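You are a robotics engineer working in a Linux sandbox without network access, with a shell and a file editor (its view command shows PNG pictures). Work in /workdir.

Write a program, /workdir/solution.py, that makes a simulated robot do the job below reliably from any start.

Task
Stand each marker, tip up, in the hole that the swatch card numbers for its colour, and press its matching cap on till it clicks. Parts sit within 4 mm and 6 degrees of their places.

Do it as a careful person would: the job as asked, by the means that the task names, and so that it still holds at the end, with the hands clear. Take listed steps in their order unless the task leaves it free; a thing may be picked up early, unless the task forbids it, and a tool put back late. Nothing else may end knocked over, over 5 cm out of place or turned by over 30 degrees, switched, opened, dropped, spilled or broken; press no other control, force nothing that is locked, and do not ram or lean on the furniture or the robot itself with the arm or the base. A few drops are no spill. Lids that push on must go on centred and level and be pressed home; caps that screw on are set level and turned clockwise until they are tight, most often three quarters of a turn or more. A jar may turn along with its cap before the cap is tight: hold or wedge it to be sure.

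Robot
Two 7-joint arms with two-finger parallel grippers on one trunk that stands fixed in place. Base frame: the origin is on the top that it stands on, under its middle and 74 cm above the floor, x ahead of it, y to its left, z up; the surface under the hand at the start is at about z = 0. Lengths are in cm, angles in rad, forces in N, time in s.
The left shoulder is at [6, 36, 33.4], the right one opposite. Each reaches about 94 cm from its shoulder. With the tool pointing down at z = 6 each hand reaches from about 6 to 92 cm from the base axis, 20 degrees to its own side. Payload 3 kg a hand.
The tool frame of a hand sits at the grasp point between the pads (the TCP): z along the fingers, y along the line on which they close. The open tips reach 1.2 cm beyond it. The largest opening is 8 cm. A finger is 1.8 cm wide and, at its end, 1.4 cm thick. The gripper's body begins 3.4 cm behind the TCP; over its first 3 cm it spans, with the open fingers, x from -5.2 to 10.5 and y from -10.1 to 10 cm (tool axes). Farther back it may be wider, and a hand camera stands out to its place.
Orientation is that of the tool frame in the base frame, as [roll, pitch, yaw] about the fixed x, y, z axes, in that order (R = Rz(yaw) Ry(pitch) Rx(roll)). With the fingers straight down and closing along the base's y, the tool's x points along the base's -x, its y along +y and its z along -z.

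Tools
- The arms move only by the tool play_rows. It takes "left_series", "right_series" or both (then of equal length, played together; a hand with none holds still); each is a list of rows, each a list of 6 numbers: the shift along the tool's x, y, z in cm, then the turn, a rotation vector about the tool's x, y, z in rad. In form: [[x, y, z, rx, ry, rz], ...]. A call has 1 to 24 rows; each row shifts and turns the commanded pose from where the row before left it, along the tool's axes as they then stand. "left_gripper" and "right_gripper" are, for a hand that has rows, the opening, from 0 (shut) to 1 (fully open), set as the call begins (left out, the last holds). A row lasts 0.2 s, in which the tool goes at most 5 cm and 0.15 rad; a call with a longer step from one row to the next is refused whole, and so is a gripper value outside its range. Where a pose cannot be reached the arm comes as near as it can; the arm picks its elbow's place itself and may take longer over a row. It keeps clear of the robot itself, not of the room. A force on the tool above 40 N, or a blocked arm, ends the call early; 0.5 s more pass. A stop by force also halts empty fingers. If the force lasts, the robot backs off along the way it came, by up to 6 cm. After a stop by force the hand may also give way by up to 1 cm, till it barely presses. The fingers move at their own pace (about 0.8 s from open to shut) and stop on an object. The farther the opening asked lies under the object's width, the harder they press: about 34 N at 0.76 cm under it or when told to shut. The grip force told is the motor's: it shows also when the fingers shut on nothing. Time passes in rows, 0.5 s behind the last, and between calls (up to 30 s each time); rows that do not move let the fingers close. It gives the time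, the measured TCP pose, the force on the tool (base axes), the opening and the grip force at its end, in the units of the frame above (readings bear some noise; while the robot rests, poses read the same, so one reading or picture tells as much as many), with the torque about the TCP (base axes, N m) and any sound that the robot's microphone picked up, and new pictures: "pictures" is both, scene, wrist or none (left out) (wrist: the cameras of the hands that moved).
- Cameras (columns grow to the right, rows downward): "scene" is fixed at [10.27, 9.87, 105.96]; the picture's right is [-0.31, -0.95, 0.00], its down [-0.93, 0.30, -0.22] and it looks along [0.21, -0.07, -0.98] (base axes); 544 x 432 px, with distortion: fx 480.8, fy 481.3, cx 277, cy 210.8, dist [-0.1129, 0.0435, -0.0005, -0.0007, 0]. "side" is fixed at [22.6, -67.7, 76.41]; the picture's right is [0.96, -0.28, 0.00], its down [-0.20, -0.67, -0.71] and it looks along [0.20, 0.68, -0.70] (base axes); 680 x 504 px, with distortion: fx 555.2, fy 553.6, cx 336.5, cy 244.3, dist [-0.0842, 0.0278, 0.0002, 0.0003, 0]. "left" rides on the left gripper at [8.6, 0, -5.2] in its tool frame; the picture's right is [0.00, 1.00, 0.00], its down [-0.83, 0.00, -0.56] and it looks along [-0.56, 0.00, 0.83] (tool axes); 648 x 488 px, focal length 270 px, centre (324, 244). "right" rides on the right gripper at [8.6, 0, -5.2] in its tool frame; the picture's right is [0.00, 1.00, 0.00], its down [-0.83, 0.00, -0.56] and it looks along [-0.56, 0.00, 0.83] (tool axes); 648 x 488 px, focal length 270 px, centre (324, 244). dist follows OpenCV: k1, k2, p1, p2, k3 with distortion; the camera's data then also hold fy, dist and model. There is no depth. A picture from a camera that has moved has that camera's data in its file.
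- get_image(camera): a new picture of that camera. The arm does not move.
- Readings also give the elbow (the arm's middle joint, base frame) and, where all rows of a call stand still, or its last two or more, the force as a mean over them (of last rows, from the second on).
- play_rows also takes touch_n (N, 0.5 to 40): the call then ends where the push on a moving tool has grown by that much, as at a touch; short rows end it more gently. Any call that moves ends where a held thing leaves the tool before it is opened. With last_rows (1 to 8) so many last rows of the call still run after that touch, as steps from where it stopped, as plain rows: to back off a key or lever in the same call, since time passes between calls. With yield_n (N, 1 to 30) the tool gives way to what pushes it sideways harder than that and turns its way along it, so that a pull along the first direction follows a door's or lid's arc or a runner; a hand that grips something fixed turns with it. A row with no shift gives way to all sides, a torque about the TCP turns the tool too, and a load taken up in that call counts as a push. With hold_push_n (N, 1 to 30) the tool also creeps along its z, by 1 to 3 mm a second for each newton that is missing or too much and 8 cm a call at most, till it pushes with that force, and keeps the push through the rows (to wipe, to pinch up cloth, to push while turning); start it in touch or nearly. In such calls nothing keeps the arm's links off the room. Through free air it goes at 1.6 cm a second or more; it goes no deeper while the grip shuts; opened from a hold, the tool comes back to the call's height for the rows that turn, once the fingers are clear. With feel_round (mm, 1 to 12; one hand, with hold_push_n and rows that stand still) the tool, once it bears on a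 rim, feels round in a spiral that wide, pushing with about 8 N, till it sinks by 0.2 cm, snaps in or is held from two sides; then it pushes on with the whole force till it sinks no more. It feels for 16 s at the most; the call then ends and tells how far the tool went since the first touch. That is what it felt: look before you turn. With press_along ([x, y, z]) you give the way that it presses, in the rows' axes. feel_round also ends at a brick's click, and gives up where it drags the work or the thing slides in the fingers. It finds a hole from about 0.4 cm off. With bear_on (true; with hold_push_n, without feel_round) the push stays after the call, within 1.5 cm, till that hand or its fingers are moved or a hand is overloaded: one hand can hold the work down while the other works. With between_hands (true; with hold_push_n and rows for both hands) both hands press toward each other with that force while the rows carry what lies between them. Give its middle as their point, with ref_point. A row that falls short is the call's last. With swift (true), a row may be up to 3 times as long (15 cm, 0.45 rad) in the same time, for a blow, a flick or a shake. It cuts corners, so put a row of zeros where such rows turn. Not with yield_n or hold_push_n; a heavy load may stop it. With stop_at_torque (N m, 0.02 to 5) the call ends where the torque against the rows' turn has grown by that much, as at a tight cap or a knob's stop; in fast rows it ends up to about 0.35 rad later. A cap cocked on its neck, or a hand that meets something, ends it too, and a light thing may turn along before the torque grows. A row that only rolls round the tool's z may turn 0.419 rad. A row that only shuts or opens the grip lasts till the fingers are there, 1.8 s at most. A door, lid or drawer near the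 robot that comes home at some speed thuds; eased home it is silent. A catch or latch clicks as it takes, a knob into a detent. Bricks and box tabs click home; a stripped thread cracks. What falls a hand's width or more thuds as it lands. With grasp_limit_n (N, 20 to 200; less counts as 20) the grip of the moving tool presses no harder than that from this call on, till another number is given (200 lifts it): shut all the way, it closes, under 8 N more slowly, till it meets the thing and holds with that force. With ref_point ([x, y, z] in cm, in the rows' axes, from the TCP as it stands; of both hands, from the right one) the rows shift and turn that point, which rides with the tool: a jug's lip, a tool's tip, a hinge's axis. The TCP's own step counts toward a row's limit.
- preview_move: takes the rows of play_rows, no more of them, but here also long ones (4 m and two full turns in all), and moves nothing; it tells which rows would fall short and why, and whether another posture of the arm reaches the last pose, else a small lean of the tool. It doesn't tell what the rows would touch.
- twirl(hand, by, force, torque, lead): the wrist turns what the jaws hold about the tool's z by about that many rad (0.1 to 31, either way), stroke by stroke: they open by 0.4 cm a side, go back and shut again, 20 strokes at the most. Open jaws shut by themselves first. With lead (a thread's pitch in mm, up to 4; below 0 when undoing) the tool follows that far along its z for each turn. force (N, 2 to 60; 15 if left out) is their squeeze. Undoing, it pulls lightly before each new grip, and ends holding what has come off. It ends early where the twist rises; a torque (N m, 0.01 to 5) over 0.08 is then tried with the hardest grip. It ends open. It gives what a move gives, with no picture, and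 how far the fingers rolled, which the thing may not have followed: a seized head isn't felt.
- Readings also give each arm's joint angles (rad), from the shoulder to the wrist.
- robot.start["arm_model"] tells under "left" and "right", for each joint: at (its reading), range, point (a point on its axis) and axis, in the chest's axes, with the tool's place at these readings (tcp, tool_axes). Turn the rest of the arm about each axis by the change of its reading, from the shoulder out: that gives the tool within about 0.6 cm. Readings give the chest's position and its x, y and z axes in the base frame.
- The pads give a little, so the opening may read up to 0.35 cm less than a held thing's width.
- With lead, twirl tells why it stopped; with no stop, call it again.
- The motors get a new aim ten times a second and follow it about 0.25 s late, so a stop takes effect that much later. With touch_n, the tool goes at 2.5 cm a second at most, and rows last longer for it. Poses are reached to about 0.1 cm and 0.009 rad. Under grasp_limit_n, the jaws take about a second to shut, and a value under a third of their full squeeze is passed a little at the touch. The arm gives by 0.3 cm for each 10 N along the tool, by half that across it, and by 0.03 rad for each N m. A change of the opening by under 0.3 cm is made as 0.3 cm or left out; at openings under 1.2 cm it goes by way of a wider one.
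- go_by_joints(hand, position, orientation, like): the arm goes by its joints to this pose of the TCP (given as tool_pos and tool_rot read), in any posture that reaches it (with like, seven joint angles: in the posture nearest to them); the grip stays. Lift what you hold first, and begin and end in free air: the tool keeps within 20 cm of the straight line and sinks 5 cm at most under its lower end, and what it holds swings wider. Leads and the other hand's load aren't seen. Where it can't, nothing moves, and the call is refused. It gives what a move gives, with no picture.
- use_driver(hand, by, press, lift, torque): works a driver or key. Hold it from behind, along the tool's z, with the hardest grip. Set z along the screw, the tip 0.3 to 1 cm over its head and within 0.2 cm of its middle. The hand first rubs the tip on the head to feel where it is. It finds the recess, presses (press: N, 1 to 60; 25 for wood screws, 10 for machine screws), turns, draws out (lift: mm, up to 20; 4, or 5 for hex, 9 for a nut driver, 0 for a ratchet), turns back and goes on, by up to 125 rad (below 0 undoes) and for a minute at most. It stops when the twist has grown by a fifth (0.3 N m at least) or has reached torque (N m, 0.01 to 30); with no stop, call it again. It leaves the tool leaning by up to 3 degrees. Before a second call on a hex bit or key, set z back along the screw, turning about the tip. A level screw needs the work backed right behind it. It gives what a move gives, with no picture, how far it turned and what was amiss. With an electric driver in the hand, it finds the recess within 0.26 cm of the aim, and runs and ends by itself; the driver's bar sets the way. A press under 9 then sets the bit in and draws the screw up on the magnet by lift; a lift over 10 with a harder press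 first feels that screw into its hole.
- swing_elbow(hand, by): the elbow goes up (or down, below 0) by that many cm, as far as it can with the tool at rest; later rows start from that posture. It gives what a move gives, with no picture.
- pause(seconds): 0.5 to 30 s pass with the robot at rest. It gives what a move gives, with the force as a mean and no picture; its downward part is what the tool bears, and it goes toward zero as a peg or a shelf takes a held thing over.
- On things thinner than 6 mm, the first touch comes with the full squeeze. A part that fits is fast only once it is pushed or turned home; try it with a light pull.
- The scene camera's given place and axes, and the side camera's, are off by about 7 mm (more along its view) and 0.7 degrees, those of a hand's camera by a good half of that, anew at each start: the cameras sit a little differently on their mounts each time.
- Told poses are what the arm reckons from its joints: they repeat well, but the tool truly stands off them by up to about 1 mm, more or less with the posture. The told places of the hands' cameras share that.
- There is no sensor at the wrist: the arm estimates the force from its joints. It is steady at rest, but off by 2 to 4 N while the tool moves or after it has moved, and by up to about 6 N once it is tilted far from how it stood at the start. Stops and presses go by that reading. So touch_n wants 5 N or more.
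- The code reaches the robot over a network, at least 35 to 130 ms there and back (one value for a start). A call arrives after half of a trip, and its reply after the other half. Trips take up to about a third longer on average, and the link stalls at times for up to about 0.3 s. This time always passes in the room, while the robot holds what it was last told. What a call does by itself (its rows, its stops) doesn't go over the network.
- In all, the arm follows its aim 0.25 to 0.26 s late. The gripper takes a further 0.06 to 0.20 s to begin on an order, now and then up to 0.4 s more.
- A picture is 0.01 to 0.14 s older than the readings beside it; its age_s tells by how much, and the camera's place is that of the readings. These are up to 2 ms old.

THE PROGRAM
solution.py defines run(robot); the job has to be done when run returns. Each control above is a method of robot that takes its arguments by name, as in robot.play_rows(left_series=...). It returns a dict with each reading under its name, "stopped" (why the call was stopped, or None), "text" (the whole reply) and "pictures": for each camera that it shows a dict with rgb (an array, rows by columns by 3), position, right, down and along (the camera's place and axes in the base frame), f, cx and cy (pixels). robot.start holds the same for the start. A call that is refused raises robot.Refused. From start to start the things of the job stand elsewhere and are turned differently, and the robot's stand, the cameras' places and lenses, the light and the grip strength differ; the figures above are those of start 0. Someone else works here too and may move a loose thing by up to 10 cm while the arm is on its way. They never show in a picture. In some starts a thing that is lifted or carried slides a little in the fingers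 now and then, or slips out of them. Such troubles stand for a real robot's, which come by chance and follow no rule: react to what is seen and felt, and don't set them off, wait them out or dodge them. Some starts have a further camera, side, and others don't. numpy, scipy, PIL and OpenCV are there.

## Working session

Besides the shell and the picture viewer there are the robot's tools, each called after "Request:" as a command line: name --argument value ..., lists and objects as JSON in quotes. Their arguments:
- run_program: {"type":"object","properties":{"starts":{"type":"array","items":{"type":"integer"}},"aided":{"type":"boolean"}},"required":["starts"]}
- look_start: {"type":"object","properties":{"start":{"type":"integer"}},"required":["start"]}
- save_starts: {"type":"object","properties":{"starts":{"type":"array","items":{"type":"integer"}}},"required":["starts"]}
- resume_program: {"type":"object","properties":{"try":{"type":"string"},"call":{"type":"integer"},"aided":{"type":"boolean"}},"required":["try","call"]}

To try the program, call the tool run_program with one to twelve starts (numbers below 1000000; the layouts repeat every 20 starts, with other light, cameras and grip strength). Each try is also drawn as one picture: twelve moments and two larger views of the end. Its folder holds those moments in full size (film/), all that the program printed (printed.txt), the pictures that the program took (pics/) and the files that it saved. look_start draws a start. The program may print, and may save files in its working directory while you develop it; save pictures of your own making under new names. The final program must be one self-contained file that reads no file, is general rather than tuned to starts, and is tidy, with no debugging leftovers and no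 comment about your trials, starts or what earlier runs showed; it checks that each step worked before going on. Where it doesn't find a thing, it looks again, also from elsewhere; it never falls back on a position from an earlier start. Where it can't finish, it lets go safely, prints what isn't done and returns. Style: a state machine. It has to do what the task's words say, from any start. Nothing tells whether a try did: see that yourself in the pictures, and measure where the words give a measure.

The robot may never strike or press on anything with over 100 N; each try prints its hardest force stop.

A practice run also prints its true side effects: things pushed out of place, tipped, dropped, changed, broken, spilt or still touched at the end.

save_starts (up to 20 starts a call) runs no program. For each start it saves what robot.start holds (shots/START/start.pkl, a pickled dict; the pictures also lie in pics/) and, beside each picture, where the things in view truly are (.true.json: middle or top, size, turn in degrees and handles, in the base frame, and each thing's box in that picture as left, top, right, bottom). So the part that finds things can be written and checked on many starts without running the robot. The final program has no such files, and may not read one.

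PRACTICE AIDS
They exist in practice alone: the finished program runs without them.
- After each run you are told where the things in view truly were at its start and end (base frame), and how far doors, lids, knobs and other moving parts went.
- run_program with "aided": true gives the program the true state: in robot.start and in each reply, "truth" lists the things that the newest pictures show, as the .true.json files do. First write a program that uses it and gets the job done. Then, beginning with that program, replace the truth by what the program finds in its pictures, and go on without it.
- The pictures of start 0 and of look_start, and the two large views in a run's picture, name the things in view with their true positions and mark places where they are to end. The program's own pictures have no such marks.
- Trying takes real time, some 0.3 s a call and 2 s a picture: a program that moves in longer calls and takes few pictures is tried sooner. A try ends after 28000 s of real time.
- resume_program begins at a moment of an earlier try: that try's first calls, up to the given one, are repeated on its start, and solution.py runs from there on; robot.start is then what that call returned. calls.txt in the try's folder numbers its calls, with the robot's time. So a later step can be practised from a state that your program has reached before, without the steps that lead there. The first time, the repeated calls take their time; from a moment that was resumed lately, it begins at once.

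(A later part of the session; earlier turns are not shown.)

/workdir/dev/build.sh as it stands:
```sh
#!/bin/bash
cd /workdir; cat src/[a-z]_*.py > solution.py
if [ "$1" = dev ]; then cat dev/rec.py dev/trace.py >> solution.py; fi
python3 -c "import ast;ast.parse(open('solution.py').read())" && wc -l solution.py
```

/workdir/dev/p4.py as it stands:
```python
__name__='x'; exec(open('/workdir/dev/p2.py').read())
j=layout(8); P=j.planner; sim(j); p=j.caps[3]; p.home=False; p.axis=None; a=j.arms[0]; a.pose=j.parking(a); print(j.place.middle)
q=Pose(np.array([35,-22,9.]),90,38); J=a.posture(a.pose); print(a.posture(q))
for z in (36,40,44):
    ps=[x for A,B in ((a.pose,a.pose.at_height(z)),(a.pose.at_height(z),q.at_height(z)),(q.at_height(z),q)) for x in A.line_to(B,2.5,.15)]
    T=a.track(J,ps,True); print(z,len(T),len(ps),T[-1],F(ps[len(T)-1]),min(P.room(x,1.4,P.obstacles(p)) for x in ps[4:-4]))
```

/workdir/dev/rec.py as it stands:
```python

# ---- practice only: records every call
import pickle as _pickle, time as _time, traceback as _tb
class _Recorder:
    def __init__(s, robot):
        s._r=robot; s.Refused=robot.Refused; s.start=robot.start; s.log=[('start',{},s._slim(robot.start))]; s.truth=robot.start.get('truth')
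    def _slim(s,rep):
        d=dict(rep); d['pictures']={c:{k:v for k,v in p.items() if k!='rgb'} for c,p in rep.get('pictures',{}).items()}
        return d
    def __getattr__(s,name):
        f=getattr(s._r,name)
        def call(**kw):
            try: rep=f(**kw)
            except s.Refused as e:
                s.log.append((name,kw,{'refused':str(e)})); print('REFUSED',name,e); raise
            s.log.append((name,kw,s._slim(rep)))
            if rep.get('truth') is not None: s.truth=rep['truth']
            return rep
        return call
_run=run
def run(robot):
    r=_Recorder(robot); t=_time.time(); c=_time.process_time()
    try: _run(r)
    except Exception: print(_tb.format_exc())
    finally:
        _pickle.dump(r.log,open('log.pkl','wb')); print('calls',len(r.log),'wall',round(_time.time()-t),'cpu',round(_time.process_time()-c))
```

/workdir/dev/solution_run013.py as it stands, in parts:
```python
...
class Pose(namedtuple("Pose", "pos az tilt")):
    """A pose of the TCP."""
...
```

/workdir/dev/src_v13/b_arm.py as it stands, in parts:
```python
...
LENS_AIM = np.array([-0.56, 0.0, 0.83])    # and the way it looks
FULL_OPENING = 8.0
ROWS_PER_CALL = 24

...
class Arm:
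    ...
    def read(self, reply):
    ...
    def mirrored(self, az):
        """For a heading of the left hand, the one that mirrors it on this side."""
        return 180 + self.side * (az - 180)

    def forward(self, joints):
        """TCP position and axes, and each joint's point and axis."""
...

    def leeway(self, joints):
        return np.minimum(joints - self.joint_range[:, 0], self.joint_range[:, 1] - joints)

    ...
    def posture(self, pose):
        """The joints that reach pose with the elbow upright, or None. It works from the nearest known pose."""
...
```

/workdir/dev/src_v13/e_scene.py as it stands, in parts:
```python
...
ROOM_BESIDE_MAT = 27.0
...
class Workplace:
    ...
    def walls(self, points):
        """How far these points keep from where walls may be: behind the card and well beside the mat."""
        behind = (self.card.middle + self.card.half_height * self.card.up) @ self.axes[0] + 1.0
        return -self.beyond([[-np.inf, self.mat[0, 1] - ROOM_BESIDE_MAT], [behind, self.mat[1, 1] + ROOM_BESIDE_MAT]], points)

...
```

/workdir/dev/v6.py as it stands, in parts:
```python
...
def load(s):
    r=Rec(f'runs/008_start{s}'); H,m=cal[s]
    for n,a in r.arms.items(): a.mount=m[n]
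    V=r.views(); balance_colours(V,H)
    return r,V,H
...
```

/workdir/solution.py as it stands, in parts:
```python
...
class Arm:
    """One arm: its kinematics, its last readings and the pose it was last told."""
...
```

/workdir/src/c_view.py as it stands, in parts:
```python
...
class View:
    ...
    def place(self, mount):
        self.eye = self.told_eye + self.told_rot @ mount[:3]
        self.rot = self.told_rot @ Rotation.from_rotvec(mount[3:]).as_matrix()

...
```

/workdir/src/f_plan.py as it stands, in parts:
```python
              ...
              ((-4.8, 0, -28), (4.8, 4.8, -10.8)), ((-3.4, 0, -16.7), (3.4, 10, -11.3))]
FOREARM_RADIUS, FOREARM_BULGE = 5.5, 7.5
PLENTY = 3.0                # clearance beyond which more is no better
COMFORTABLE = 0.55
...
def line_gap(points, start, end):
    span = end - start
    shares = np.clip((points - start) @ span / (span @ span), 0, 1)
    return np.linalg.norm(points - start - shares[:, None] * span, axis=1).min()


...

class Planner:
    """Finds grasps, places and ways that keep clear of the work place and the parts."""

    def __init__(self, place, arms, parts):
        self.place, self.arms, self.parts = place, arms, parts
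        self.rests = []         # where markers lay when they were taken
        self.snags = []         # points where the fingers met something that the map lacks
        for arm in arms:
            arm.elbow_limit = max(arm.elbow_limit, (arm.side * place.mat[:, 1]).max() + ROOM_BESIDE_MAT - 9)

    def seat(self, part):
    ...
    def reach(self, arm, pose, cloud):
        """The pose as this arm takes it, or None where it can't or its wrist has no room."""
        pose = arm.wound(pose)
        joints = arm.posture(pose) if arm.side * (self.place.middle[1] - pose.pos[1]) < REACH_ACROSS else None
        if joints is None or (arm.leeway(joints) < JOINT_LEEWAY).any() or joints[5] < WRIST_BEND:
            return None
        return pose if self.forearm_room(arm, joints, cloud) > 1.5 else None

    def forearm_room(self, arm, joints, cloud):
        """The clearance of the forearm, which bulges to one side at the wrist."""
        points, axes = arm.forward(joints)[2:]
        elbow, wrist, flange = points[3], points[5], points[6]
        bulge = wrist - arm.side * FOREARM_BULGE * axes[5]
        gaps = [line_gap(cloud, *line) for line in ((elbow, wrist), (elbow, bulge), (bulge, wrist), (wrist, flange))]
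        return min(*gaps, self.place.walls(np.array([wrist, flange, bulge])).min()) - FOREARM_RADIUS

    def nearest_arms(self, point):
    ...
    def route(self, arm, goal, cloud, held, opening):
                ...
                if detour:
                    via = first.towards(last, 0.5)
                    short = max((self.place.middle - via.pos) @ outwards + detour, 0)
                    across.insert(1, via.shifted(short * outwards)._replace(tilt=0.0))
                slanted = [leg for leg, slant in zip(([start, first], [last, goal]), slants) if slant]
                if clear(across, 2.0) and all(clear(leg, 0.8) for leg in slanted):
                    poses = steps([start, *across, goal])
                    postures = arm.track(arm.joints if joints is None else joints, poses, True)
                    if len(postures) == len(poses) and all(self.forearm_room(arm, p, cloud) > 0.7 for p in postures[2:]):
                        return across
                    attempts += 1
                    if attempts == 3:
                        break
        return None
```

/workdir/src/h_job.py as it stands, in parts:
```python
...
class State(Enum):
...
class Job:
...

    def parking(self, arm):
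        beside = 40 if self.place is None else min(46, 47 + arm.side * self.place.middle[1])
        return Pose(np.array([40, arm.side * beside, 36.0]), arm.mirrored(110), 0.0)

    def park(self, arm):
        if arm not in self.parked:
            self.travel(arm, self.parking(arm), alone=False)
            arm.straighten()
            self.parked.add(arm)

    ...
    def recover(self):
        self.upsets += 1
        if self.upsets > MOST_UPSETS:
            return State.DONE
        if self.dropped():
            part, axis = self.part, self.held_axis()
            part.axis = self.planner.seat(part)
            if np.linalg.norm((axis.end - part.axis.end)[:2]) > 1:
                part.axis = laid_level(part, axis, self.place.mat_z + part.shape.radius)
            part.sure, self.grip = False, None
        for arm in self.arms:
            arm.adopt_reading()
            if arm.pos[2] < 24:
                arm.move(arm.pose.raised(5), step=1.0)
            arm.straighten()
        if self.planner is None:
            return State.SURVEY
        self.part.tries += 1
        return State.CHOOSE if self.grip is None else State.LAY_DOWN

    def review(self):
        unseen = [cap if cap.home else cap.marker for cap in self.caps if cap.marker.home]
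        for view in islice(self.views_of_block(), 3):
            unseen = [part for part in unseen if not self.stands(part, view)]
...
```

```bash
cd /workdir && cat src/g_find.py; cat dev/o2.py; cat dev/p2.py
```

```text
# ---------------------------------------------------------------- keeping track of the parts

WELL_SUPPORTED = 0.55
FULL_LEAN = 1.05            # how far the tip of a marker is off when it leans in its hole

# flat: it is known to lie level on the surface under it.  stereo: it was seen from two sides.
Sighting = namedtuple("Sighting", "axis support flat stereo")


def in_sight(view, shape, axis):
    return view.shows(axis.at(np.linspace(0, shape.length, 5))).mean() > 0.9 and view.steepness(axis.end) > 0.55


def behind(view, points, part):
    """Which of these points the view sees in line with a part."""
    ends = view.project(part.axis.at(np.array([-0.3, part.shape.length + 0.3])))
    offsets, span = view.project(points) - ends[0], ends[1] - ends[0]
    shares = np.clip(offsets @ span / max(span @ span, 1), 0, 1)
    width = 1.1 * view.focal / np.linalg.norm(part.axis.at(part.shape.length) - view.eye)
    return np.linalg.norm(offsets - shares[..., None] * span, axis=-1) < width


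def unclaimed(place, part, view, points):
    """Which of these points could show the part's colour because it is there, and for no other reason."""
    free = view.shows(points) & (view.steepness(points) > 0.55) & ~on_card(place.card, view, points)
    return free & ~behind(view, points, part.marker) if part.marker and part.marker.axis else free


def level_guesses(place, part, views):
    """Where the part may be lying, going by single views; the likeliest first."""
    low, high = (place.level(z, 0.35).reshape(-1, 3) for z in (place.mat_z + 0.8, place.middle[2] + 0.7))
    grid = np.concatenate([low, high[place.beyond(place.block, high) < 2]])
    found = [search_picture(view, part.shape, part.colour, grid[unclaimed(place, part, view, grid)]) for view in views]
    return [axis for score, axis in sorted(found, key=lambda guess: -guess[0])[:3] if score > 0.3]


def sloping_guesses(place, part, views):
    """Where the part may be leaning or standing on end, going by where the views agree on its colour."""
    shape, cell = part.shape, 0.4
    flat = place.level(place.table_z, cell).reshape(-1, 3)
    points = np.concatenate([flat + height * UP for height in np.arange(0.4, 10.5, cell)])
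    votes = np.zeros(len(points))
    for view in views:
        coloured = np.nonzero(sample(part.colour.match(view.rgb, 12).astype(np.float32), view.project(points)) > 0.5)[0]
        votes[coloured] += unclaimed(place, part, view, points[coloured])
    points = points[votes >= max(2, votes.max() - (len(views) > 2))]
    if len(points) < 4:
        return []
    crowds = cKDTree(points).query_ball_point(points, 0.6 * shape.length)
    points = points[max(crowds, key=len)]
    middle = points.mean(axis=0)
    if shape is MARKER:
        way = np.linalg.svd(points - middle, full_matrices=False)[2][0]
        middle = middle + np.quantile((points - middle) @ way, [0.02, 0.98]).mean() * way
        return [Axis(middle - shape.length / 2 * way, way)]
    slopes = np.radians(np.arange(-90, 91, 15.0))[:, None, None]
    ways = (np.cos(slopes) * direction(np.arange(0, 360, 15.0)) + np.sin(slopes) * UP).reshape(-1, 3)
    ends = middle - shape.anchor * ways
    scores = sum(likeness(view, shape, part.colour, ends, ways) for view in views)
    return [Axis(ends[i], ways[i]) for i in np.argsort(-scores)[:2]]


def flat_height(place, shape, axis):
    """The height of a part's axis if it lies flat about here; None where it can't."""
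    line = axis.at(np.linspace(0, shape.length, 5))
    if place.beyond(place.block, line[2]) < 0:
        surface = place.middle[2]
    elif place.beyond(place.mat, line[2]) < -0.3:
        on_rails = shape is MARKER and line[2, 2] - shape.radius > place.mat_z + RAIL_HEIGHT / 2
        surface = place.mat_z + on_rails * RAIL_HEIGHT
    elif place.beyond(place.mat, line).min() > 0.4:
        surface = place.table_z
    else:
        return None
    near = np.abs(line[:, 2] - surface - shape.radius).max() < (0.5 if shape is MARKER else 1.5)
    return surface + shape.radius if near else None


def sight(place, part, views, axis):
    """Fit a loose part from a rough guess. A slope hardly shows in pictures, so flat is preferred where it fits."""
    shape, ends = part.shape, np.array([0, part.shape.length])
    for doubt, least in ((1.2, 0.0), (0.4, 0.3)):
        showing = [view for view in views if in_sight(view, shape, axis)
                   and likeness(view, shape, part.colour, *axis)[0] >= least]
        showing = sorted(showing, key=lambda view: np.linalg.norm(view.eye - axis.end))[:4]
        if not showing:
            return Sighting(axis, 0.0, False, False)
        heights = [(station, UP, axis.at(station)[2], 1.0) for station in ends]
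        axis, support = fit_outline(showing, shape, part.colour, axis, heights, doubt)
    rays = unit(np.array([view.eye for view in showing]) - axis.end)
    stereo, height = (rays @ rays.T).min() < np.cos(np.radians(14)), flat_height(place, shape, axis)
    if height is not None:
        heights = [(station, UP, height, 0.02) for station in ends]
        flat, flat_support = fit_outline(showing, shape, part.colour, axis, heights, 0.3)
        if flat_support > support - 0.15:
            return Sighting(flat, flat_support, True, stereo)
    return Sighting(axis, support, False, stereo)


def merit(sighting):
    return sighting.support + 0.15 * sighting.stereo + 0.05 * sighting.flat


def sight_either_way(place, part, views, axis):
    """A marker fits fairly well the wrong way round, a little shifted, so both ways are tried."""
    sightings = [sight(place, part, views, axis)]
    for shift in (0, -1.4, 1.4) if part.shape is MARKER and sightings[0].support > 0.25 else ():
        first = sightings[0].axis
        sightings.append(sight(place, part, views, Axis(first.at(MARKER.length + shift), -first.way)))
    return max(sightings, key=merit)


def locate(place, part, views, any_slope=False):
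    """Look for a loose part in these views, and bring its place up to date if it shows."""
    sightings = [sight_either_way(place, part, views, part.axis)] if part.axis else []
    for guesses in (level_guesses, sloping_guesses)[:1 + any_slope]:
        if not any(sighting.support > 0.7 and sighting.stereo for sighting in sightings):
            sightings += [sight_either_way(place, part, views, guess) for guess in guesses(place, part, views)]
    best = max((sighting for sighting in sightings if sighting.support > WELL_SUPPORTED), key=merit, default=None)
    if best is None or (part.sure and part.flat and part.shift(part.axis, best.axis) < 0.8):
        return
    if best.stereo or not part.sure:
        part.axis, part.flat, part.sure = best.axis, best.flat, best.stereo


def fit_resting(part, view):
    """A closer look at a part that should lie as before: (axis, support)."""
    heights = [(station, UP, part.axis.at(station)[2], 0.02) for station in (0, part.shape.length)]
    return fit_outline([view], part.shape, part.colour, part.axis, heights, 0.6)


def fit_standing(part, views, seat):
    """A marker in its hole, or the cap on it, given where it belongs: (axis, support).

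    It stands upright or leans against the hole's side. A lean towards the camera shows only in two views.
    """
    shape, foot = (MARKER_IN_HOLE, 0.0) if part.shape is MARKER else (CAP, -CAP_SEAT)
    toward = direction(heading_of(views[-1].eye - seat.end))
    across, mouth = np.cross(UP, toward), foot + HOLE_DEPTH

    def fit(views, at_mouth, at_foot):
        beliefs = [(station, way, seat.at(station) @ way, tolerance) for station, way, tolerance in (
            (foot, UP, 0.5), (mouth, toward, at_mouth), (mouth, across, 0.08), (foot, toward, at_foot), (foot, across, 0.15))]
        return fit_outline(views, shape, part.colour, seat, beliefs, 0.9)

    if len(views) > 1:
        axis, support = fit(views, 0.08, 0.15)
        ahead, aside = (axis.at(shape.length) - seat.end) @ np.array([toward, across]).T
        if abs(ahead) > (0.38 if part.nudged else 0.7):
            ahead = np.sign(ahead) * np.sqrt(max(FULL_LEAN ** 2 - aside ** 2, 0.15))
            return Axis(axis.end, unit(seat.at(shape.length) + ahead * toward + aside * across - axis.end)), support
    return fit(views[-1:], 0.04, 0.02)


def fit_held(part, view, grip, margin):
    """Where a part is in the fingers: (grip, support). It has slid or swung only if that fits better by this margin."""
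    shape, sideways = part.shape, view.tool_rot[:, 1]
    axis, pinch = grip.from_frame(view.tool_pos, view.tool_rot), -grip.end @ grip.way
    across = np.cross(axis.way, sideways)

    def swung(stations, swings):
        ways = np.multiply.outer(np.cos(swings), axis.way) + np.multiply.outer(np.sin(swings), across)
        return Axis(axis.at(pinch) - np.asarray(stations)[..., None] * ways, ways)

    def fit(station, swing, slack):
        start, far = swung(station, swing), station - 100
        beliefs = [(station, sideways, view.tool_pos @ sideways, 0.1), (far, sideways, view.tool_pos @ sideways, 1.5),
                   (station, across, start.at(station) @ across, 0.05 * slack), (far, across, start.at(far) @ across, 2 * slack ** 2),
                   (station, axis.way, start.at(station) @ axis.way, 0.3 * slack)]
        found, support = fit_outline([view], shape, part.colour, start, beliefs, 0.5)
        return found.in_frame(view.tool_pos, view.tool_rot), support

    stayed, support = fit(pinch, 0.0, 1)
    fits, colour = [], palette(view, shape, part.colour, axis)[0]
    stations = np.arange(0.4, shape.length + 0.5, 0.1)
    for swing in np.radians(np.arange(-24, 25, 6 if shape is MARKER else 12)) if support + margin < 1 else ():
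        scores = likeness(view, shape, colour, *swung(stations, np.full(len(stations), swing)))
        fits.append(fit(stations[(scores - 0.02 * np.abs(stations - pinch)).argmax()], swing, 3))
    return max([(stayed, support), *fits], key=lambda fit: fit[1] + margin * (fit[0] is stayed))
import glob,pickle
exec(open('/workdir/solution.py').read().split('# ---- practice only')[0])
np.set_printoptions(precision=1,suppress=True,linewidth=200)
class R: pass
NM=['upper','fore','wrist','flange','hand','bulge']
def skel(a,j):
    pos,rot,P,A=a.forward(np.array(j)); b=P[5]-a.side*FOREARM_BULGE*A[5]
    L=[(P[1],P[3]),(P[3],P[5]),(P[5],P[6]),(P[6],pos-8*rot[:,2]),(pos+rot@[0,-7,-8],pos+rot@[0,7,-8]),(P[3],b)]
    return np.concatenate([np.linspace(x,y,8) for x,y in L])
free=[];met=[]
for f in sorted(glob.glob('/workdir/runs/01[0-4]_*/log.pkl')):
    L=pickle.load(open(f,'rb')); r=R(); r.start=L[0][2]; A=[Arm(r,'left'),Arm(r,'right')]; last=None
    for i,(n,k,rep) in enumerate(L):
        if n!='play_rows' or 'left_joint angles' not in rep: continue
        m='other arm' in rep['text']; mv=0 if 'left_series' in k else 1
        S=[skel(a,rep[a.name+'_joint angles']) for a in A]; D=np.linalg.norm(S[mv][:,None]-S[1-mv],axis=-1); w=np.unravel_index(D.argmin(),D.shape)
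        row=(round(float(D.min()),1),f[14:25],i,NM[w[0]//8],NM[w[1]//8],rep[A[mv].name+'_tool_pos'])
        if m:
            if last is None or np.abs(np.array(last)-row[-1]).max()>1: met.append(row)
            last=row[-1]
        else: free.append(row)
for r in met: print('MET',r)
seen=set()
for r in sorted(free)[:60]:
    if r[1] not in seen: print('free',r); seen.add(r[1])
d=np.array([r[0] for r in free]); print(len(d),[(t,int((d<t).sum())) for t in (16,18,20,22,24,26)])
exec(open("/workdir/dev/p1.py").read().split("\nif __name__")[0])
BASE=world(3)
def layout(s):
    r,V,W0,M0,K0=BASE; T=pickle.load(open(f'shots/{s}/start.pkl','rb')).get('truth')
    if T is None:
        best={}
        for f in glob.glob(f'shots/{s}/pics/*.true.json'):
            d=json.load(open(f)); d=d if isinstance(d,list) else d['things']
            if len(d)>len(best): best=d
        T=best
    T=[t for t in T if 'marker' in t['name']]
    if len(T)!=16: print(s,'only',len(T)); return None
    d=np.mean([t['centre'] for t in T[:8]],0)-np.mean([t['centre'] for t in r.start['truth'][:8]],0); d[2]=0
    W=copy.copy(W0); W.holes=W0.holes+d; W.middle=W0.middle+d; W.points=W0.points+d; W.mat=W0.mat+d@W.axes.T; W.block=W0.block+d@W.axes.T; W.card=W0.card._replace(middle=W0.card.middle+d)
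    M=[Part(MARKER,m.colour,m.hole) for m in M0]; K=[Part(CAP,m.colour,m.hole,m) for m in M]
    for p,t,n in zip(M+K,T,NAMES*2):
        p.axis=tru(t,p.shape); p.name=n; p.sure=True; p.flat=t['tilt']==90
        if t['tilt']!=90:
            w=p.axis.way; c=np.array(t['centre']); up=1 if W.beyond(W.mat,c+w)<W.beyond(W.mat,c-w) else -1; a=np.radians(abs(90-t['tilt'])); w=w*np.cos(a)+up*np.sin(a)*UP; p.axis=Axis(c-w*p.shape.length/2,w)
    j=Job(r)
    for a in j.arms: a.pose=Pose(np.array([40.,a.side*36,36]),180.,0.)
    j.place=W; j.markers,j.caps=M,K; j.planner=Planner(W,j.arms,M+K); return j
F=lambda p:'%.0f,%.0f,%.0f,%.0f,%.0f'%(*p.pos,p.az,p.tilt)
def sim(j,verbose=False):
    out=[]; P=j.planner
    while True:
        st=j.choose()
        if st is State.SEARCH: out.append('S(%s)'%j.part.name); continue
        if st is not State.APPROACH: break
        p,g=j.part,j.grasp; p.tries+=1; room=P.room(g.pose,g.opening,P.obstacles(p))
        def go(goal,held=None):
            a=g.arm; cs=P.route(a,a.wound(goal),P.obstacles(p if held is not None else None),held,g.opening)
            if cs is None: out.append('NR(%s %s %s>%s)'%(p.name[:2],a.name[0],F(a.pose),F(a.wound(goal))))
            
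            a.pose=a.wound(goal)
        for o in j.arms:
            if o is not g.arm:
                if o not in j.parked and P.route(o,j.parking(o),P.obstacles(),None,3) is None: out.append('NP(%s %s)'%(o.name[0],F(o.pose)))
                o.pose=j.parking(o); j.parked.add(o)
        j.parked.discard(g.arm)
        go(g.pose.raised(HOVER)); g.arm.pose=g.pose.raised(3); held=g.grip.at(np.array([0,p.shape.length]))
        if j.relay:
            pose=next((q for q,_ in P.lay_bys(p,g.arm,g.grip,g.width) if P.route(g.arm,q.raised(4),P.obstacles(p),held,g.width)),None) or next(P.lay_bys(p,g.arm,g.grip,g.width))[0]; a=g.grip.from_frame(pose.pos,pose.rot); go(pose.raised(4),held)
            out.append('[%s%s]'%(p.name[:2],' %.2f'%room if room<.35 else '')); p.axis=a; p.flat=True
        else:
            seat=P.seating(p,g.arm,g.grip,P.obstacles(p,p.marker)); r2=P.room(seat,2.3,P.obstacles(p,p.marker))
            if verbose or room<0.4 or r2<0.4: out.append('%s%s %s t%.0f s%.1f r%.2f az%.0f r%.2f;'%(p.shape.name[0],p.name[:3],g.arm.name[0],g.pose.tilt,-g.grip.end@g.grip.way,room,seat.az,r2))
            go(seat.raised(9.5),held); g.arm.pose=seat.raised(5); p.axis=P.seat(p); p.home=True
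    return out,[(p.name,p.shape.name,(p.axis.at(2.3)-j.place.middle).round(1),round(heading_of(-p.axis.way))) for p in j.markers+j.caps if not p.home]
if __name__=='__main__':
  for s in map(int,sys.argv[1:]):
    j=layout(s)
    if j is None: continue
    t=time.time(); out,left=sim(j); print(s,'%.0fs'%(time.time()-t),' '.join(out),'LEFT' if left else '',left,flush=True)
```

```bash
cd /workdir && cp -r src dev/src_v14 && python3 - <<'EOF'
import re
def sub(f,a,b):
    s=open(f).read(); assert s.count(a)==1,(f,a,s.count(a)); open(f,'w').write(s.replace(a,b))
# arm: links
sub('src/b_arm.py','''FULL_OPENING = 8.0
''','''WRIST_BULGE = 7.5                          # how far the forearm stands out to one side at the wrist
FULL_OPENING = 8.0
''')
sub('src/b_arm.py','''    def leeway(self, joints):
''','''    def links(self, joints):
        """The middle lines of the arm, by their ends: four for the forearm and wrist, then the upper arm and the hand."""
        pos, rot, points, axes = self.forward(joints)
        shoulder, elbow, wrist, flange = points[[1, 3, 5, 6]]
        bulge, palm = wrist - self.side * WRIST_BULGE * axes[5], pos - 8 * rot[:, 2]
        return np.array([(elbow, wrist), (elbow, bulge), (wrist, bulge), (wrist, flange),
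                         (shoulder, elbow), (flange, palm), (palm - 7 * rot[:, 1], palm + 7 * rot[:, 1])])

    def leeway(self, joints):
''')
sub('src/f_plan.py','''FOREARM_RADIUS, FOREARM_BULGE = 5.5, 7.5
''','''FOREARM_RADIUS = 5.5
ARMS_APART = 17.5           # between the middle lines of the two arms; nearer, the robot refuses to go on
''')
sub('src/f_plan.py','''        return pose if self.forearm_room(arm, joints, cloud) > 1.5 else None

    def forearm_room(self, arm, joints, cloud):
        """The clearance of the forearm, which bulges to one side at the wrist."""
        points, axes = arm.forward(joints)[2:]
        elbow, wrist, flange = points[3], points[5], points[6]
        bulge = wrist - arm.side * FOREARM_BULGE * axes[5]
        gaps = [line_gap(cloud, *line) for line in ((elbow, wrist), (elbow, bulge), (bulge, wrist), (wrist, flange))]
        return min(*gaps, self.place.walls(np.array([wrist, flange, bulge])).min()) - FOREARM_RADIUS
''','''        return pose if self.arm_room(arm, joints, cloud) > 1.5 else None

    def arm_room(self, arm, joints, cloud):
        """The clearance of the forearm from the room, and of the whole arm from the other one, which is parked."""
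        links = arm.links(joints)
        free = min(*(line_gap(cloud, *link) for link in links[:4]), self.place.walls(links[:4, 1]).min())
        apart = min(line_gap(self.idle[-arm.side], *link) for link in links)
        return min(free - FOREARM_RADIUS, apart - ARMS_APART)
''')
sub('src/f_plan.py','all(self.forearm_room(arm, p, cloud) > 0.7','all(self.arm_room(arm, p, cloud) > 0.7')
sub('src/f_plan.py','''        for arm in arms:
            arm.elbow_limit = max(arm.elbow_limit, (arm.side * place.mat[:, 1]).max() + ROOM_BESIDE_MAT - 9)
''','''        self.idle = {}          # for each side, points along its arm when that is parked
        for arm in arms:
            arm.elbow_limit = max(arm.elbow_limit, (arm.side * place.mat[:, 1]).max() + ROOM_BESIDE_MAT - 9)
            links = arm.links(arm.posture(parking(arm, place)))
            self.idle[arm.side] = np.linspace(links[:, 0], links[:, 1], 8).reshape(-1, 3)
''')
sub('src/f_plan.py','''class Planner:
''','''def parking(arm, place):
    """Where an arm waits while the other works."""
    beside = 40 if place is None else min(46, 47 + arm.side * place.middle[1])
    return Pose(np.array([40, arm.side * beside, 36.0]), arm.mirrored(110), 0.0)


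class Planner:
''')
sub('src/h_job.py','''    def parking(self, arm):
        beside = 40 if self.place is None else min(46, 47 + arm.side * self.place.middle[1])
        return Pose(np.array([40, arm.side * beside, 36.0]), arm.mirrored(110), 0.0)

''','')
sub('src/h_job.py','self.parking(arm)','parking(arm, self.place)')
sub('src/h_job.py','''        self.part.tries += 1
        return State.CHOOSE if self.grip is None else State.LAY_DOWN
''','''        self.part.tries += 1
        if self.grip is None:
            return State.CHOOSE
        self.part.failures.append((self.grasp, 3.0))
        return State.LAY_DOWN
''')
EOF
grep -n "FOREARM_BULGE\|forearm_room\|\.parking" src/*.py dev/*.py; cat dev/p1.py; cat dev/trace.py; cat src/e_scene.py | sed -n 130,239p
```

```text
dev/o2.py:7:    pos,rot,P,A=a.forward(np.array(j)); b=P[5]-a.side*FOREARM_BULGE*A[5]
dev/p2.py:38:                if o not in j.parked and P.route(o,j.parking(o),P.obstacles(),None,3) is None: out.append('NP(%s %s)'%(o.name[0],F(o.pose)))
dev/p2.py:39:                o.pose=j.parking(o); j.parked.add(o)
dev/p4.py:2:j=layout(8); P=j.planner; sim(j); p=j.caps[3]; p.home=False; p.axis=None; a=j.arms[0]; a.pose=j.parking(a); print(j.place.middle)
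dev/p5.py:27:        g.arm.pose=j.parking(g.arm)
dev/p6.py:27:        g.arm.pose=j.parking(g.arm)
dev/solution_run013.py:954:FOREARM_RADIUS, FOREARM_BULGE = 5.5, 7.5
dev/solution_run013.py:1185:        return pose if self.forearm_room(arm, joints, cloud) > 1.5 else None
dev/solution_run013.py:1187:    def forearm_room(self, arm, joints, cloud):
dev/solution_run013.py:1191:        bulge = wrist - arm.side * FOREARM_BULGE * axes[5]
dev/solution_run013.py:1341:                    if len(postures) == len(poses) and all(self.forearm_room(arm, p, cloud) > 0.7 for p in postures[2:]):
dev/solution_run013.py:1593:            self.travel(arm, self.parking(arm), alone=False)
exec(open('/workdir/dev/v6.py').read().split("if __name__")[0])
import json,copy
def tru(t,shape):
    w=direction(t['yaw']+(90. if shape is CAP else -90.)); return Axis(np.array(t['centre'])-w*shape.length/2,w)
def world(s):
    r,V,H=load(s); C=read_card([V[1],V[7]],V,H); W=Workplace(V,H,C)
    order=[min(range(8),key=lambda i:abs(hue_gap(C.colours[i].hue,h))) for h in (183,228,108,52,22,1,339,276)]
    M=[Part(MARKER,C.colours[i],C.holes[i]) for i in order]; K=[Part(CAP,m.colour,m.hole,m) for m in M]
    for p,t,n in zip(M+K,r.start['truth'],NAMES*2): p.axis=tru(t,p.shape); p.name=n
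    W.map_fixtures(V,np.concatenate([p.points() for p in M+K]))
    return r,V,W,M,K
if __name__=='__main__':
  ims=[]
  for s in S8[:6]:
    t=time.time(); r,V,W,M,K=world(s); print(s,W.block-W.middle@W.axes.T,len(W.points),time.time()-t)
    g=W.level(2,0.1); im=bgr(V[0].colours(g)*0.7)
    for p in W.points:
        a,b=((p-g[0,0])@W.axes.T/0.1).astype(int); cv2.circle(im,(b,a),1,(0,int(min(255,p[2]*45)),int(255-min(255,p[2]*45))),-1)
    ims.append(im[100:])
  mont(ims,'dev/m1.png',2,0.8)

# ---- practice only: trace
_T=open('trace.txt','w',buffering=1); _N='teal blue green yellow orange red pink violet'.split(); _H=(183,228,108,52,22,1,339,276); _R=[None]
np.set_printoptions(precision=2,suppress=True,linewidth=250)
def _k(p): return min(range(8),key=lambda i:abs(hue_gap(p.colour.hue,_H[i])))
def _nm(p): return '-' if p is None else p.shape.name[0]+_N[_k(p)]
def _log(*a): print('%4d %5.0f'%(len(_R[0].log)-1,next((l[2]['t'] for l in _R[0].log[::-1] if l[2].get('t') is not None),0)),*a,file=_T)
def _err(p,ax):
    T=[t for t in (_R[0].truth or []) if t['name']==('broad marker' if p.shape is MARKER else 'marker cap')]
    if not T or ax is None: return ''
    c=ax.at(p.shape.length/2); t=min(T,key=lambda t:np.linalg.norm(c-t['centre']))
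    return 'err %s tilt %.0f/%s'%(c-t['centre'],np.degrees(np.arccos(abs(ax.way[2]))),t.get('tilt'))
def _F(p): return '(%.1f,%.1f,%.1f az%.0f t%.0f)'%(*p.pos,p.az,p.tilt)
def _wrap_state(name):
    f=getattr(Job,name)
    def g(s):
        _R[0]=s.arms[0].robot; _R[0].job=s; c=_time.process_time()
        try: r=f(s)
        except (Interrupted,_R[0].Refused):
            _log(name.upper(),_nm(s.part),'INTERRUPTED',[(a.stopped,_F(a.pose),a.width) for a in s.arms],_tb.format_exc().split('\n')[-6].strip()); raise
        x=''
        if name=='choose' and r is State.APPROACH: x='%s %s open %.1f st %.1f %s'%(s.arm.name,_F(s.grasp.pose),s.grasp.opening,-s.grasp.grip.end@s.grasp.grip.way,'RELAY' if s.relay else '')
        if name in('pick','stand','press','carry','lay_down','tamp'): x='w %.2f %s'%(s.arm.width,'click' if s.part.clicked else '')
        if name=='search': x='sure %s flat %s at %s %s'%(s.part.sure,s.part.flat,s.part.axis and s.part.axis.at(s.part.shape.length/2),_err(s.part,s.part.axis))
        if name=='survey' and s.planner: x='unsure %s worst %s'%([_nm(p) for p in s.markers+s.caps if not p.sure],s.place.middle)
        _log(name.upper(),_nm(s.part),'->',r.name,x,'cpu %.0f'%(_time.process_time()-c)); return r
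    setattr(Job,name,g)
for _s in State:
    if _s is not State.DONE: _wrap_state(_s.name.lower())
def _wrap_fit(name):
    f=globals()[name]
    def g(part,view,*a,**k):
        r=f(part,view,*a,**k); ax=r[0]
        if name=='fit_held':
            d=ax.end-a[0].end; ax=ax.from_frame(view.tool_pos,view.tool_rot); x='dend %s dang %.1f'%(d,np.degrees(np.linalg.norm(r[0].way-a[0].way)))
        elif name=='fit_resting': x='moved %s like %.2f'%(ax.at(3.)-part.axis.at(3.),likeness(view,part.shape,part.colour,*ax)[0])
        else: x='end %s top %s'%(ax.end,ax.at(part.shape.length))
        _log('   ',name,_nm(part),'sup %.2f'%r[1],x,_err(part,ax)); return r
    globals()[name]=g
for _n in('fit_resting','fit_held','fit_standing'): _wrap_fit(_n)
_feel=Arm.feel
def _f2(s,pose,force=6.0,step=0.5):
    r=_feel(s,pose,force,step); _log('    feel',force,'touch' if r else 'free','left',s.pos-pose.pos,'F',s.force,'click' if s.clicked and force>6 else '',s.stopped if s.stopped and 'as much as was asked' not in str(s.stopped) else ''); return r
Arm.feel=_f2

_play=Arm.play
def _p2(s,poses,**o):
    r=_play(s,poses,**o)
    if not r and 'touch_n' not in o: _log('    PLAY FAILED',s.name,s.stopped,_F(poses[-1]),'at',_F(s.pose),'F',s.force,'w',s.width)
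    return r
Arm.play=_p2
    for view in views:
        seen, rgb = view.shows(grid) & (view.steepness(grid) > 0.55), view.colours(grid)
        some |= seen & is_so(rgb)
        none &= ~(seen & is_not(rgb))
    return (some & none).astype(np.uint8)


def columns(tops, floor, spacing):
    """Points that fill the space from these tops down to the floor."""
    levels = np.arange(0, tops[:, 2].max(initial=0) - floor, spacing)
    points = (tops[:, None] - levels[:, None] * UP).reshape(-1, 3)
    return points[points[:, 2] > floor]


class Workplace:
    """What stays where it is: table, mat, block, rails, pegs, card and whatever lies beside the mat."""

    def __init__(self, views, holes, card):
        self.holes, self.card = holes, card
        self.middle = holes.mean(axis=0)
        self.mat_z = self.middle[2] - BLOCK_HEIGHT
        self.table_z = self.mat_z - MAT_THICKNESS
        along = unit(holes[HOLE_COUNT // 2 - 1] - holes[0])
        along *= np.sign(along[1])
        self.axes = np.array([np.cross(along, UP), along])
        self.mat = self.find_mat(views)
        self.block = self.find_block(views)
        self.points = np.zeros((0, 3))

    def level(self, z, cell):
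        """A level grid over the whole work place."""
        return plane_grid(np.array([*(self.middle + 4 * self.axes[0])[:2], z]), 28, 58, cell, *self.axes)

    def rectangle(self, grid, mask):
        """The bounds, along the block's axes, of the patch that lies most about the block."""
        near = np.linalg.norm((grid - self.middle)[..., :2], axis=-1) < 14
        patch = max(blobs(mask, 1), key=lambda blob: near[blob].sum())
        return np.quantile(grid[patch] @ self.axes.T, [0.002, 0.998], axis=0)

    def find_mat(self, views):
        grid = self.level(self.mat_z, 0.25)
        votes = sum(view.shows(grid) * ~on_card(self.card, view, grid) * view.steepness(grid).clip(0) ** 4
                    * (neutral(view.colours(grid)) - 0.5) for view in views)
        return self.rectangle(grid, cv2.morphologyEx((votes > 0).astype(np.uint8), cv2.MORPH_OPEN, disc(4)))

    def find_block(self, views):
        grid = self.level(self.middle[2], 0.2)
        wood = agreed(views, grid, wooden, lambda rgb: neutral(rgb) > 0.5) * (self.beyond(self.mat, grid) < -1.5)
        wood = cv2.morphologyEx(wood, cv2.MORPH_CLOSE, disc(2))
        return self.rectangle(grid, cv2.morphologyEx(wood, cv2.MORPH_OPEN, disc(4))) + [[-0.15], [0.15]]

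    def beyond(self, bounds, points):
        """How far these points are outside a rectangle; below 0 inside."""
        spread = points @ self.axes.T
        return np.maximum(bounds[0] - spread, spread - bounds[1]).max(axis=-1)

    def floor(self, points):
        return np.where(self.beyond(self.mat, points) < 0.3, self.mat_z, self.table_z)

    def walls(self, points):
        """How far these points keep from where walls may be: behind the card and well beside the mat."""
        behind = (self.card.middle + self.card.half_height * self.card.up) @ self.axes[0] + 1.0
        return -self.beyond([[-np.inf, self.mat[0, 1] - ROOM_BESIDE_MAT], [behind, self.mat[1, 1] + ROOM_BESIDE_MAT]], points)

    def edge(self, bounds, z, spacing):
        (x0, y0), (x1, y1) = bounds
        corners = np.array([(x0, y0), (x0, y1), (x1, y1), (x1, y0), (x0, y0)]) @ self.axes + z * UP
        return np.concatenate([np.linspace(a, b, int(np.linalg.norm(b - a) / spacing)) for a, b in zip(corners, corners[1:])])

    def map_fixtures(self, views, lying):
        """Gather points on all that a hand could run into, apart from the parts, whose points are given."""
        coarse = self.level(self.middle[2], 1.0)
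        card = plane_grid(self.card.middle, self.card.half_height, self.card.half_width, 0.8, self.card.up, self.card.right)
        card = card.reshape(-1, 3) + 0.4 * np.cross(self.card.right, self.card.up)
        self.points = np.concatenate([
            self.edge(self.mat, self.mat_z - 0.1, 0.5), coarse[self.beyond(self.block, coarse) < 0],
            columns(self.edge(self.block, self.middle[2], 0.5), self.mat_z, 0.7), card[card[:, 2] > self.table_z],
            self.woodwork(views, lying), self.clutter(views)])

    def woodwork(self, views, lying):
        """The rails and pegs on the mat."""
        cell = 0.15
        grid = self.level(self.mat_z + 0.7, cell)
        wood = agreed(views, grid, wooden, lambda rgb: neutral(rgb) > 0.8)
        wood &= (self.beyond(self.mat, grid) < -1.5) & (self.beyond(self.block, grid) > 0.2)
        covered = np.zeros_like(wood)
        cells = np.round((lying - grid[0, 0]) @ self.axes.T / cell).astype(int)
        covered[tuple(np.clip(cells, 0, np.array(wood.shape) - 1).T)] = 1
        wood &= 1 - cv2.dilate(covered, disc(2))
        wood = cv2.morphologyEx(wood, cv2.MORPH_OPEN, np.ones((2, 2)))
        wood = cv2.dilate(cv2.morphologyEx(wood, cv2.MORPH_CLOSE, np.ones((1, int(3.4 / cell) | 1))), disc(1))
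        points = [np.zeros((0, 3))]
        for rows, cols in blobs(wood, 1):
            if max(np.ptp(rows), np.ptp(cols)) * cell < 1.6:
                ring = grid[rows, cols].mean(axis=0) + 0.42 * direction(np.arange(0, 360, 45.0))
                points.append(columns(ring + (PEG_HEIGHT - 0.7) * UP, self.mat_z, 0.45))
            else:
                keep = cols % 3 == 0
                points.append(grid[rows[keep], cols[keep]] + (RAIL_HEIGHT - 0.7) * UP)
        return np.concatenate(points)

    def clutter(self, views):
        """A mound over whatever covers the table beside the mat."""
        grid = self.level(self.table_z + 1.5, 0.5)
        other = agreed(views, grid, lambda rgb: ~wooden(rgb), wooden)
        other = cv2.morphologyEx(other, cv2.MORPH_CLOSE, disc(2)) * (self.beyond(self.mat, grid) > 1.5)
        other &= ~on_card(self.card, views[0], grid)
        other = cv2.dilate(cv2.morphologyEx(other, cv2.MORPH_OPEN, disc(3)), disc(1))
        rise = np.minimum(0.5 * cv2.distanceTransform(other, cv2.DIST_L2, 3), CLUTTER_HEIGHT - 1.5)
        return (grid + rise[..., None] * UP)[::2, ::2][other[::2, ::2] > 0]
```

```bash
cd /workdir && export OMP_NUM_THREADS=1 && sed -i 's/j\.parking(\([a-z.]*\))/parking(\1,j.place)/g' dev/p2.py dev/p4.py dev/p5.py dev/p6.py && sed -i 's/FOREARM_BULGE/WRIST_BULGE/' dev/o2.py && dev/build.sh && (timeout 560 python3 dev/p2.py 0 1 2 3 4 5 6 7 8 9 > dev/o5a.txt 2>&1 & timeout 560 python3 dev/p2.py 10 11 12 13 14 15 16 17 18 19 > dev/o5b.txt 2>&1; wait); cat dev/o5a.txt dev/o5b.txt
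```

```text
2014 solution.py
0 17s mred l t33 s10.7 r0.39 az0 r3.00; mora r t33 s10.7 r0.39 az360 r1.46; cpin r t25 s3.7 r0.39 az360 r1.89; [re] mblu r t33 s10.7 r0.39 az360 r3.00; mtea l t33 s10.7 r0.39 az0 r1.46; [gr] [te] [ye]  []
1 34s [vi 0.19] mred l t33 s10.7 r0.39 az0 r3.00; mora r t33 s10.7 r0.39 az360 r1.46; [pi] [re] mblu r t33 s10.7 r0.39 az360 r3.00; mtea l t33 s10.7 r0.39 az0 r1.46; [gr] [ye] [te] [bl]  []
2 20s mred l t33 s10.7 r0.39 az0 r3.00; mora r t33 s10.7 r0.39 az360 r1.46; cora l t38 s3.3 r0.38 az0 r1.89; [re] mblu r t33 s10.7 r0.39 az360 r3.00; mtea l t33 s10.7 r0.39 az0 r1.46; [ye] [te] [bl] [gr]  []
3 13s [or 0.19] mred l t33 s10.7 r0.37 az0 r3.00; [pi] [vi] mtea l t33 s10.7 r0.37 az0 r1.46; [te]  []
4 28s mred l t33 s10.7 r0.39 az0 r3.00; mora r t33 s10.7 r0.39 az360 r1.46; [re] [or] mblu r t33 s10.7 r0.39 az360 r3.00; mtea l t33 s10.7 r0.39 az0 r1.46; [te] [ye] [gr] [bl]  []
5 15s mred l t33 s10.7 r0.39 az0 r3.00; mora r t33 s10.7 r0.39 az360 r1.46; [or] [pi] mblu r t33 s10.7 r0.39 az360 r3.00; mtea l t33 s10.7 r0.39 az0 r1.46; cgre l t38 s3.7 r0.35 az0 r1.96; [te] [ye]  []
6 45s mred l t33 s10.7 r0.39 az0 r3.00; mora r t33 s10.7 r0.39 az360 r1.46; [pi] [vi] [or] mblu r t33 s10.7 r0.39 az360 r3.00; mtea l t33 s10.7 r0.39 az0 r1.46; [gr] [ye] [bl]  []
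7 16s [te 0.23] mred l t33 s10.7 r0.39 az0 r3.00; mora r t33 s10.7 r0.39 az360 r1.46; [re] mblu r t33 s10.7 r0.39 az360 r3.00; mtea l t33 s10.7 r0.39 az0 r1.46; [gr] [ye]  []
8 19s [te] mred l t33 s10.7 r0.39 az0 r3.00; mora r t33 s10.7 r0.39 az360 r1.46; [re] [vi] mblu r t33 s10.7 r0.39 az360 r3.00; mtea l t33 s10.7 r0.39 az0 r1.46; [ye]  []
9 18s [te] mred l t33 s10.7 r0.39 az0 r3.00; mora r t33 s10.7 r0.39 az360 r1.46; [vi] [or] [re] mblu r t33 s10.7 r0.39 az360 r3.00; mtea l t33 s10.7 r0.39 az0 r1.46; [bl] [gr]  []
10 18s mred l t33 s10.7 r0.37 az0 r3.00; [or] [vi] [re] mtea l t33 s10.7 r0.37 az0 r1.46; cblu l t45 s3.3 r0.38 az0 r1.14; [ye]  []
11 17s [pi 0.26] mred l t33 s10.7 r0.39 az0 r3.00; mora r t33 s10.7 r0.39 az360 r1.46; cora l t25 s3.3 r0.37 az0 r1.83; mblu r t33 s10.7 r0.39 az360 r3.00; mtea l t33 s10.7 r0.39 az0 r1.46; [te] [bl] [gr] [ye]  []
12 22s [gr 0.13] [pi 0.17] [vi] mred l t33 s10.7 r0.37 az0 r3.00; mtea l t33 s10.7 r0.37 az0 r1.46; [te] [ye]  []
13 18s mred l t33 s10.7 r0.37 az0 r3.00; [vi] [pi] [or] mtea l t33 s10.7 r0.37 az0 r1.46; [ye] [bl] [gr]  []
14 23s mred l t33 s10.7 r0.39 az0 r3.00; mora r t33 s10.7 r0.39 az360 r1.46; [pi] [re] mblu r t33 s10.7 r0.39 az360 r3.00; mtea l t33 s10.7 r0.39 az0 r1.46; [ye] [te] [bl] [gr]  []
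15 24s [bl] mred l t33 s10.7 r0.39 az0 r3.00; mora r t33 s10.7 r0.39 az360 r1.46; cora l t25 s2.8 r0.36 az0 r1.29; [pi] [vi] mblu r t33 s10.7 r0.39 az360 r3.00; mtea l t33 s10.7 r0.39 az0 r1.46; [te] [ye]  []
16 8s mred l t33 s10.7 r0.39 az0 r3.00; mora r t33 s10.7 r0.39 az360 r1.46; [re] [or] mblu r t33 s10.7 r0.39 az360 r3.00; mtea l t33 s10.7 r0.39 az0 r1.46; cblu l t32 s3.3 r0.39 az0 r1.29;  []
17 25s mred l t33 s10.7 r0.39 az0 r3.00; mora r t33 s10.7 r0.39 az360 r1.46; cred l t25 s3.3 r0.38 az0 r1.83; [pi] [vi] [or] mblu r t33 s10.7 r0.39 az360 r3.00; mtea l t33 s10.7 r0.39 az0 r1.46; [bl] [te] [ye]  []
18 28s [bl] mred l t33 s10.7 r0.39 az0 r3.00; mora r t33 s10.7 r0.39 az360 r1.46; [vi] [or] [re] mblu r t33 s10.7 r0.39 az360 r3.00; mtea l t33 s10.7 r0.39 az0 r1.46; [ye] [te] [gr]  []
19 21s mred l t33 s10.7 r0.39 az0 r3.00; mora r t33 s10.7 r0.39 az360 r1.46; [or] [pi] mblu r t33 s10.7 r0.39 az360 r3.00; mtea l t33 s10.7 r0.39 az0 r1.46; [te] [bl] [ye] [gr]  []
```

```bash
cd /workdir && export OMP_NUM_THREADS=1 && cat > dev/o3.py <<'EOF'
import glob,pickle
exec(open('/workdir/solution.py').read().split('# ---- practice only')[0])
class R: pass
for f in sorted(glob.glob('/workdir/runs/01[1-4]_*/log.pkl')):
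    L=pickle.load(open(f,'rb')); r=R(); r.start=L[0][2]; A=[Arm(r,'left'),Arm(r,'right')]; last=None
    T=[t for t in r.start.get('truth',[]) if t['name']=='broad marker']
    for i,(n,k,rep) in enumerate(L):
        if n!='play_rows' or 'other arm' not in rep['text']: continue
        mv=0 if 'left_series' in k else 1; a,o=A[mv],A[1-mv]
        p=np.array(rep[o.name+'_tool_pos']); pose=Pose(np.array([40,p[1],36.]),o.mirrored(110),0.)
        l=o.links(o.posture(pose)); idle=np.linspace(l[:,0],l[:,1],8).reshape(-1,3)
        d=min(line_gap(idle,*x) for x in a.links(np.array(rep[a.name+'_joint angles'])))
        row=(f[14:25],a.name,np.round(rep[a.name+'_tool_pos']).tolist(),p.round().tolist(),round(d,1))
        if row!=last: print(i,row)
        last=row
EOF
python3 dev/o3.py; dev/build.sh; grep -c "practice" solution.py; cp solution.py dev/solution_run015.py; cp -r src dev/src_v15
```

```text
129 ('012_start2/', 'left', [22.0, -18.0, 22.0], [40.0, -46.0, 36.0], np.float64(17.5))
130 ('012_start2/', 'left', [22.0, -18.0, 23.0], [40.0, -46.0, 36.0], np.float64(17.5))
132 ('012_start2/', 'left', [22.0, -18.0, 23.0], [40.0, -46.0, 36.0], np.float64(17.4))
189 ('012_start2/', 'left', [22.0, -20.0, 28.0], [40.0, -46.0, 36.0], np.float64(16.5))
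190 ('012_start2/', 'left', [22.0, -20.0, 28.0], [40.0, -46.0, 36.0], np.float64(15.8))
191 ('012_start2/', 'left', [22.0, -20.0, 28.0], [40.0, -46.0, 36.0], np.float64(16.7))
469 ('012_start25', 'right', [20.0, 18.0, 35.0], [40.0, 46.0, 36.0], np.float64(16.0))
471 ('012_start25', 'right', [19.0, 18.0, 29.0], [40.0, 46.0, 36.0], np.float64(16.4))
524 ('012_start25', 'right', [18.0, 19.0, 29.0], [40.0, 46.0, 36.0], np.float64(15.1))
688 ('012_start25', 'right', [19.0, 18.0, 35.0], [40.0, 46.0, 36.0], np.float64(16.1))
691 ('012_start25', 'right', [19.0, 18.0, 30.0], [40.0, 46.0, 36.0], np.float64(16.4))
693 ('012_start25', 'right', [19.0, 18.0, 30.0], [40.0, 46.0, 36.0], np.float64(15.7))
730 ('012_start25', 'right', [20.0, 18.0, 35.0], [40.0, 46.0, 36.0], np.float64(16.0))
732 ('012_start25', 'right', [20.0, 18.0, 29.0], [40.0, 46.0, 36.0], np.float64(16.5))
733 ('012_start25', 'right', [19.0, 18.0, 30.0], [40.0, 46.0, 36.0], np.float64(15.7))
633 ('012_start56', 'right', [40.0, 10.0, 36.0], [40.0, 46.0, 36.0], np.float64(17.9))
845 ('012_start56', 'right', [40.0, 11.0, 36.0], [40.0, 46.0, 36.0], np.float64(17.6))
560 ('012_start9/', 'right', [35.0, 21.0, 27.0], [40.0, 46.0, 36.0], np.float64(12.0))
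561 ('012_start9/', 'right', [35.0, 21.0, 27.0], [40.0, 46.0, 36.0], np.float64(12.4))
574 ('012_start9/', 'right', [35.0, 21.0, 27.0], [40.0, 46.0, 36.0], np.float64(12.2))
575 ('012_start9/', 'right', [35.0, 21.0, 27.0], [40.0, 46.0, 36.0], np.float64(12.5))
588 ('012_start9/', 'right', [35.0, 21.0, 27.0], [40.0, 46.0, 36.0], np.float64(12.1))
589 ('012_start9/', 'right', [35.0, 21.0, 27.0], [40.0, 46.0, 36.0], np.float64(12.5))
602 ('012_start9/', 'right', [35.0, 21.0, 27.0], [40.0, 46.0, 36.0], np.float64(12.1))
603 ('012_start9/', 'right', [35.0, 21.0, 27.0], [40.0, 46.0, 36.0], np.float64(12.4))
713 ('012_start9/', 'left', [35.0, -13.0, 36.0], [40.0, -46.0, 36.0], np.float64(15.9))
818 ('012_start9/', 'right', [35.0, 21.0, 27.0], [40.0, 46.0, 36.0], np.float64(12.0))
819 ('012_start9/', 'right', [35.0, 21.0, 27.0], [40.0, 46.0, 36.0], np.float64(12.1))
832 ('012_start9/', 'right', [35.0, 21.0, 27.0], [40.0, 46.0, 36.0], np.float64(12.0))
833 ('012_start9/', 'right', [35.0, 21.0, 27.0], [40.0, 46.0, 36.0], np.float64(12.2))
846 ('012_start9/', 'right', [35.0, 21.0, 27.0], [40.0, 46.0, 36.0], np.float64(11.9))
847 ('012_start9/', 'right', [35.0, 21.0, 27.0], [40.0, 46.0, 36.0], np.float64(12.3))
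860 ('012_start9/', 'right', [35.0, 21.0, 27.0], [40.0, 46.0, 36.0], np.float64(12.1))
861 ('012_start9/', 'right', [35.0, 21.0, 27.0], [40.0, 46.0, 36.0], np.float64(12.3))
874 ('012_start9/', 'right', [35.0, 21.0, 27.0], [40.0, 46.0, 36.0], np.float64(12.0))
875 ('012_start9/', 'right', [35.0, 21.0, 27.0], [40.0, 46.0, 36.0], np.float64(12.3))
959 ('012_start9/', 'right', [35.0, 21.0, 27.0], [40.0, 46.0, 36.0], np.float64(12.1))
960 ('012_start9/', 'right', [35.0, 21.0, 27.0], [40.0, 46.0, 36.0], np.float64(12.2))
973 ('012_start9/', 'right', [35.0, 21.0, 27.0], [40.0, 46.0, 36.0], np.float64(12.1))
974 ('012_start9/', 'right', [35.0, 21.0, 27.0], [40.0, 46.0, 36.0], np.float64(12.3))
987 ('012_start9/', 'right', [35.0, 21.0, 27.0], [40.0, 46.0, 36.0], np.float64(12.2))
988 ('012_start9/', 'right', [35.0, 21.0, 27.0], [40.0, 46.0, 36.0], np.float64(12.5))
1001 ('012_start9/', 'right', [35.0, 21.0, 27.0], [40.0, 46.0, 36.0], np.float64(12.1))
1002 ('012_start9/', 'right', [35.0, 21.0, 27.0], [40.0, 46.0, 36.0], np.float64(12.4))
1015 ('012_start9/', 'right', [35.0, 21.0, 27.0], [40.0, 46.0, 36.0], np.float64(12.2))
1016 ('012_start9/', 'right', [35.0, 21.0, 27.0], [40.0, 46.0, 36.0], np.float64(12.6))
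216 ('014_start79', 'left', [44.0, -19.0, 36.0], [40.0, -46.0, 36.0], np.float64(17.3))
218 ('014_start79', 'left', [44.0, -19.0, 36.0], [40.0, -46.0, 36.0], np.float64(17.0))
2014 solution.py
0
```

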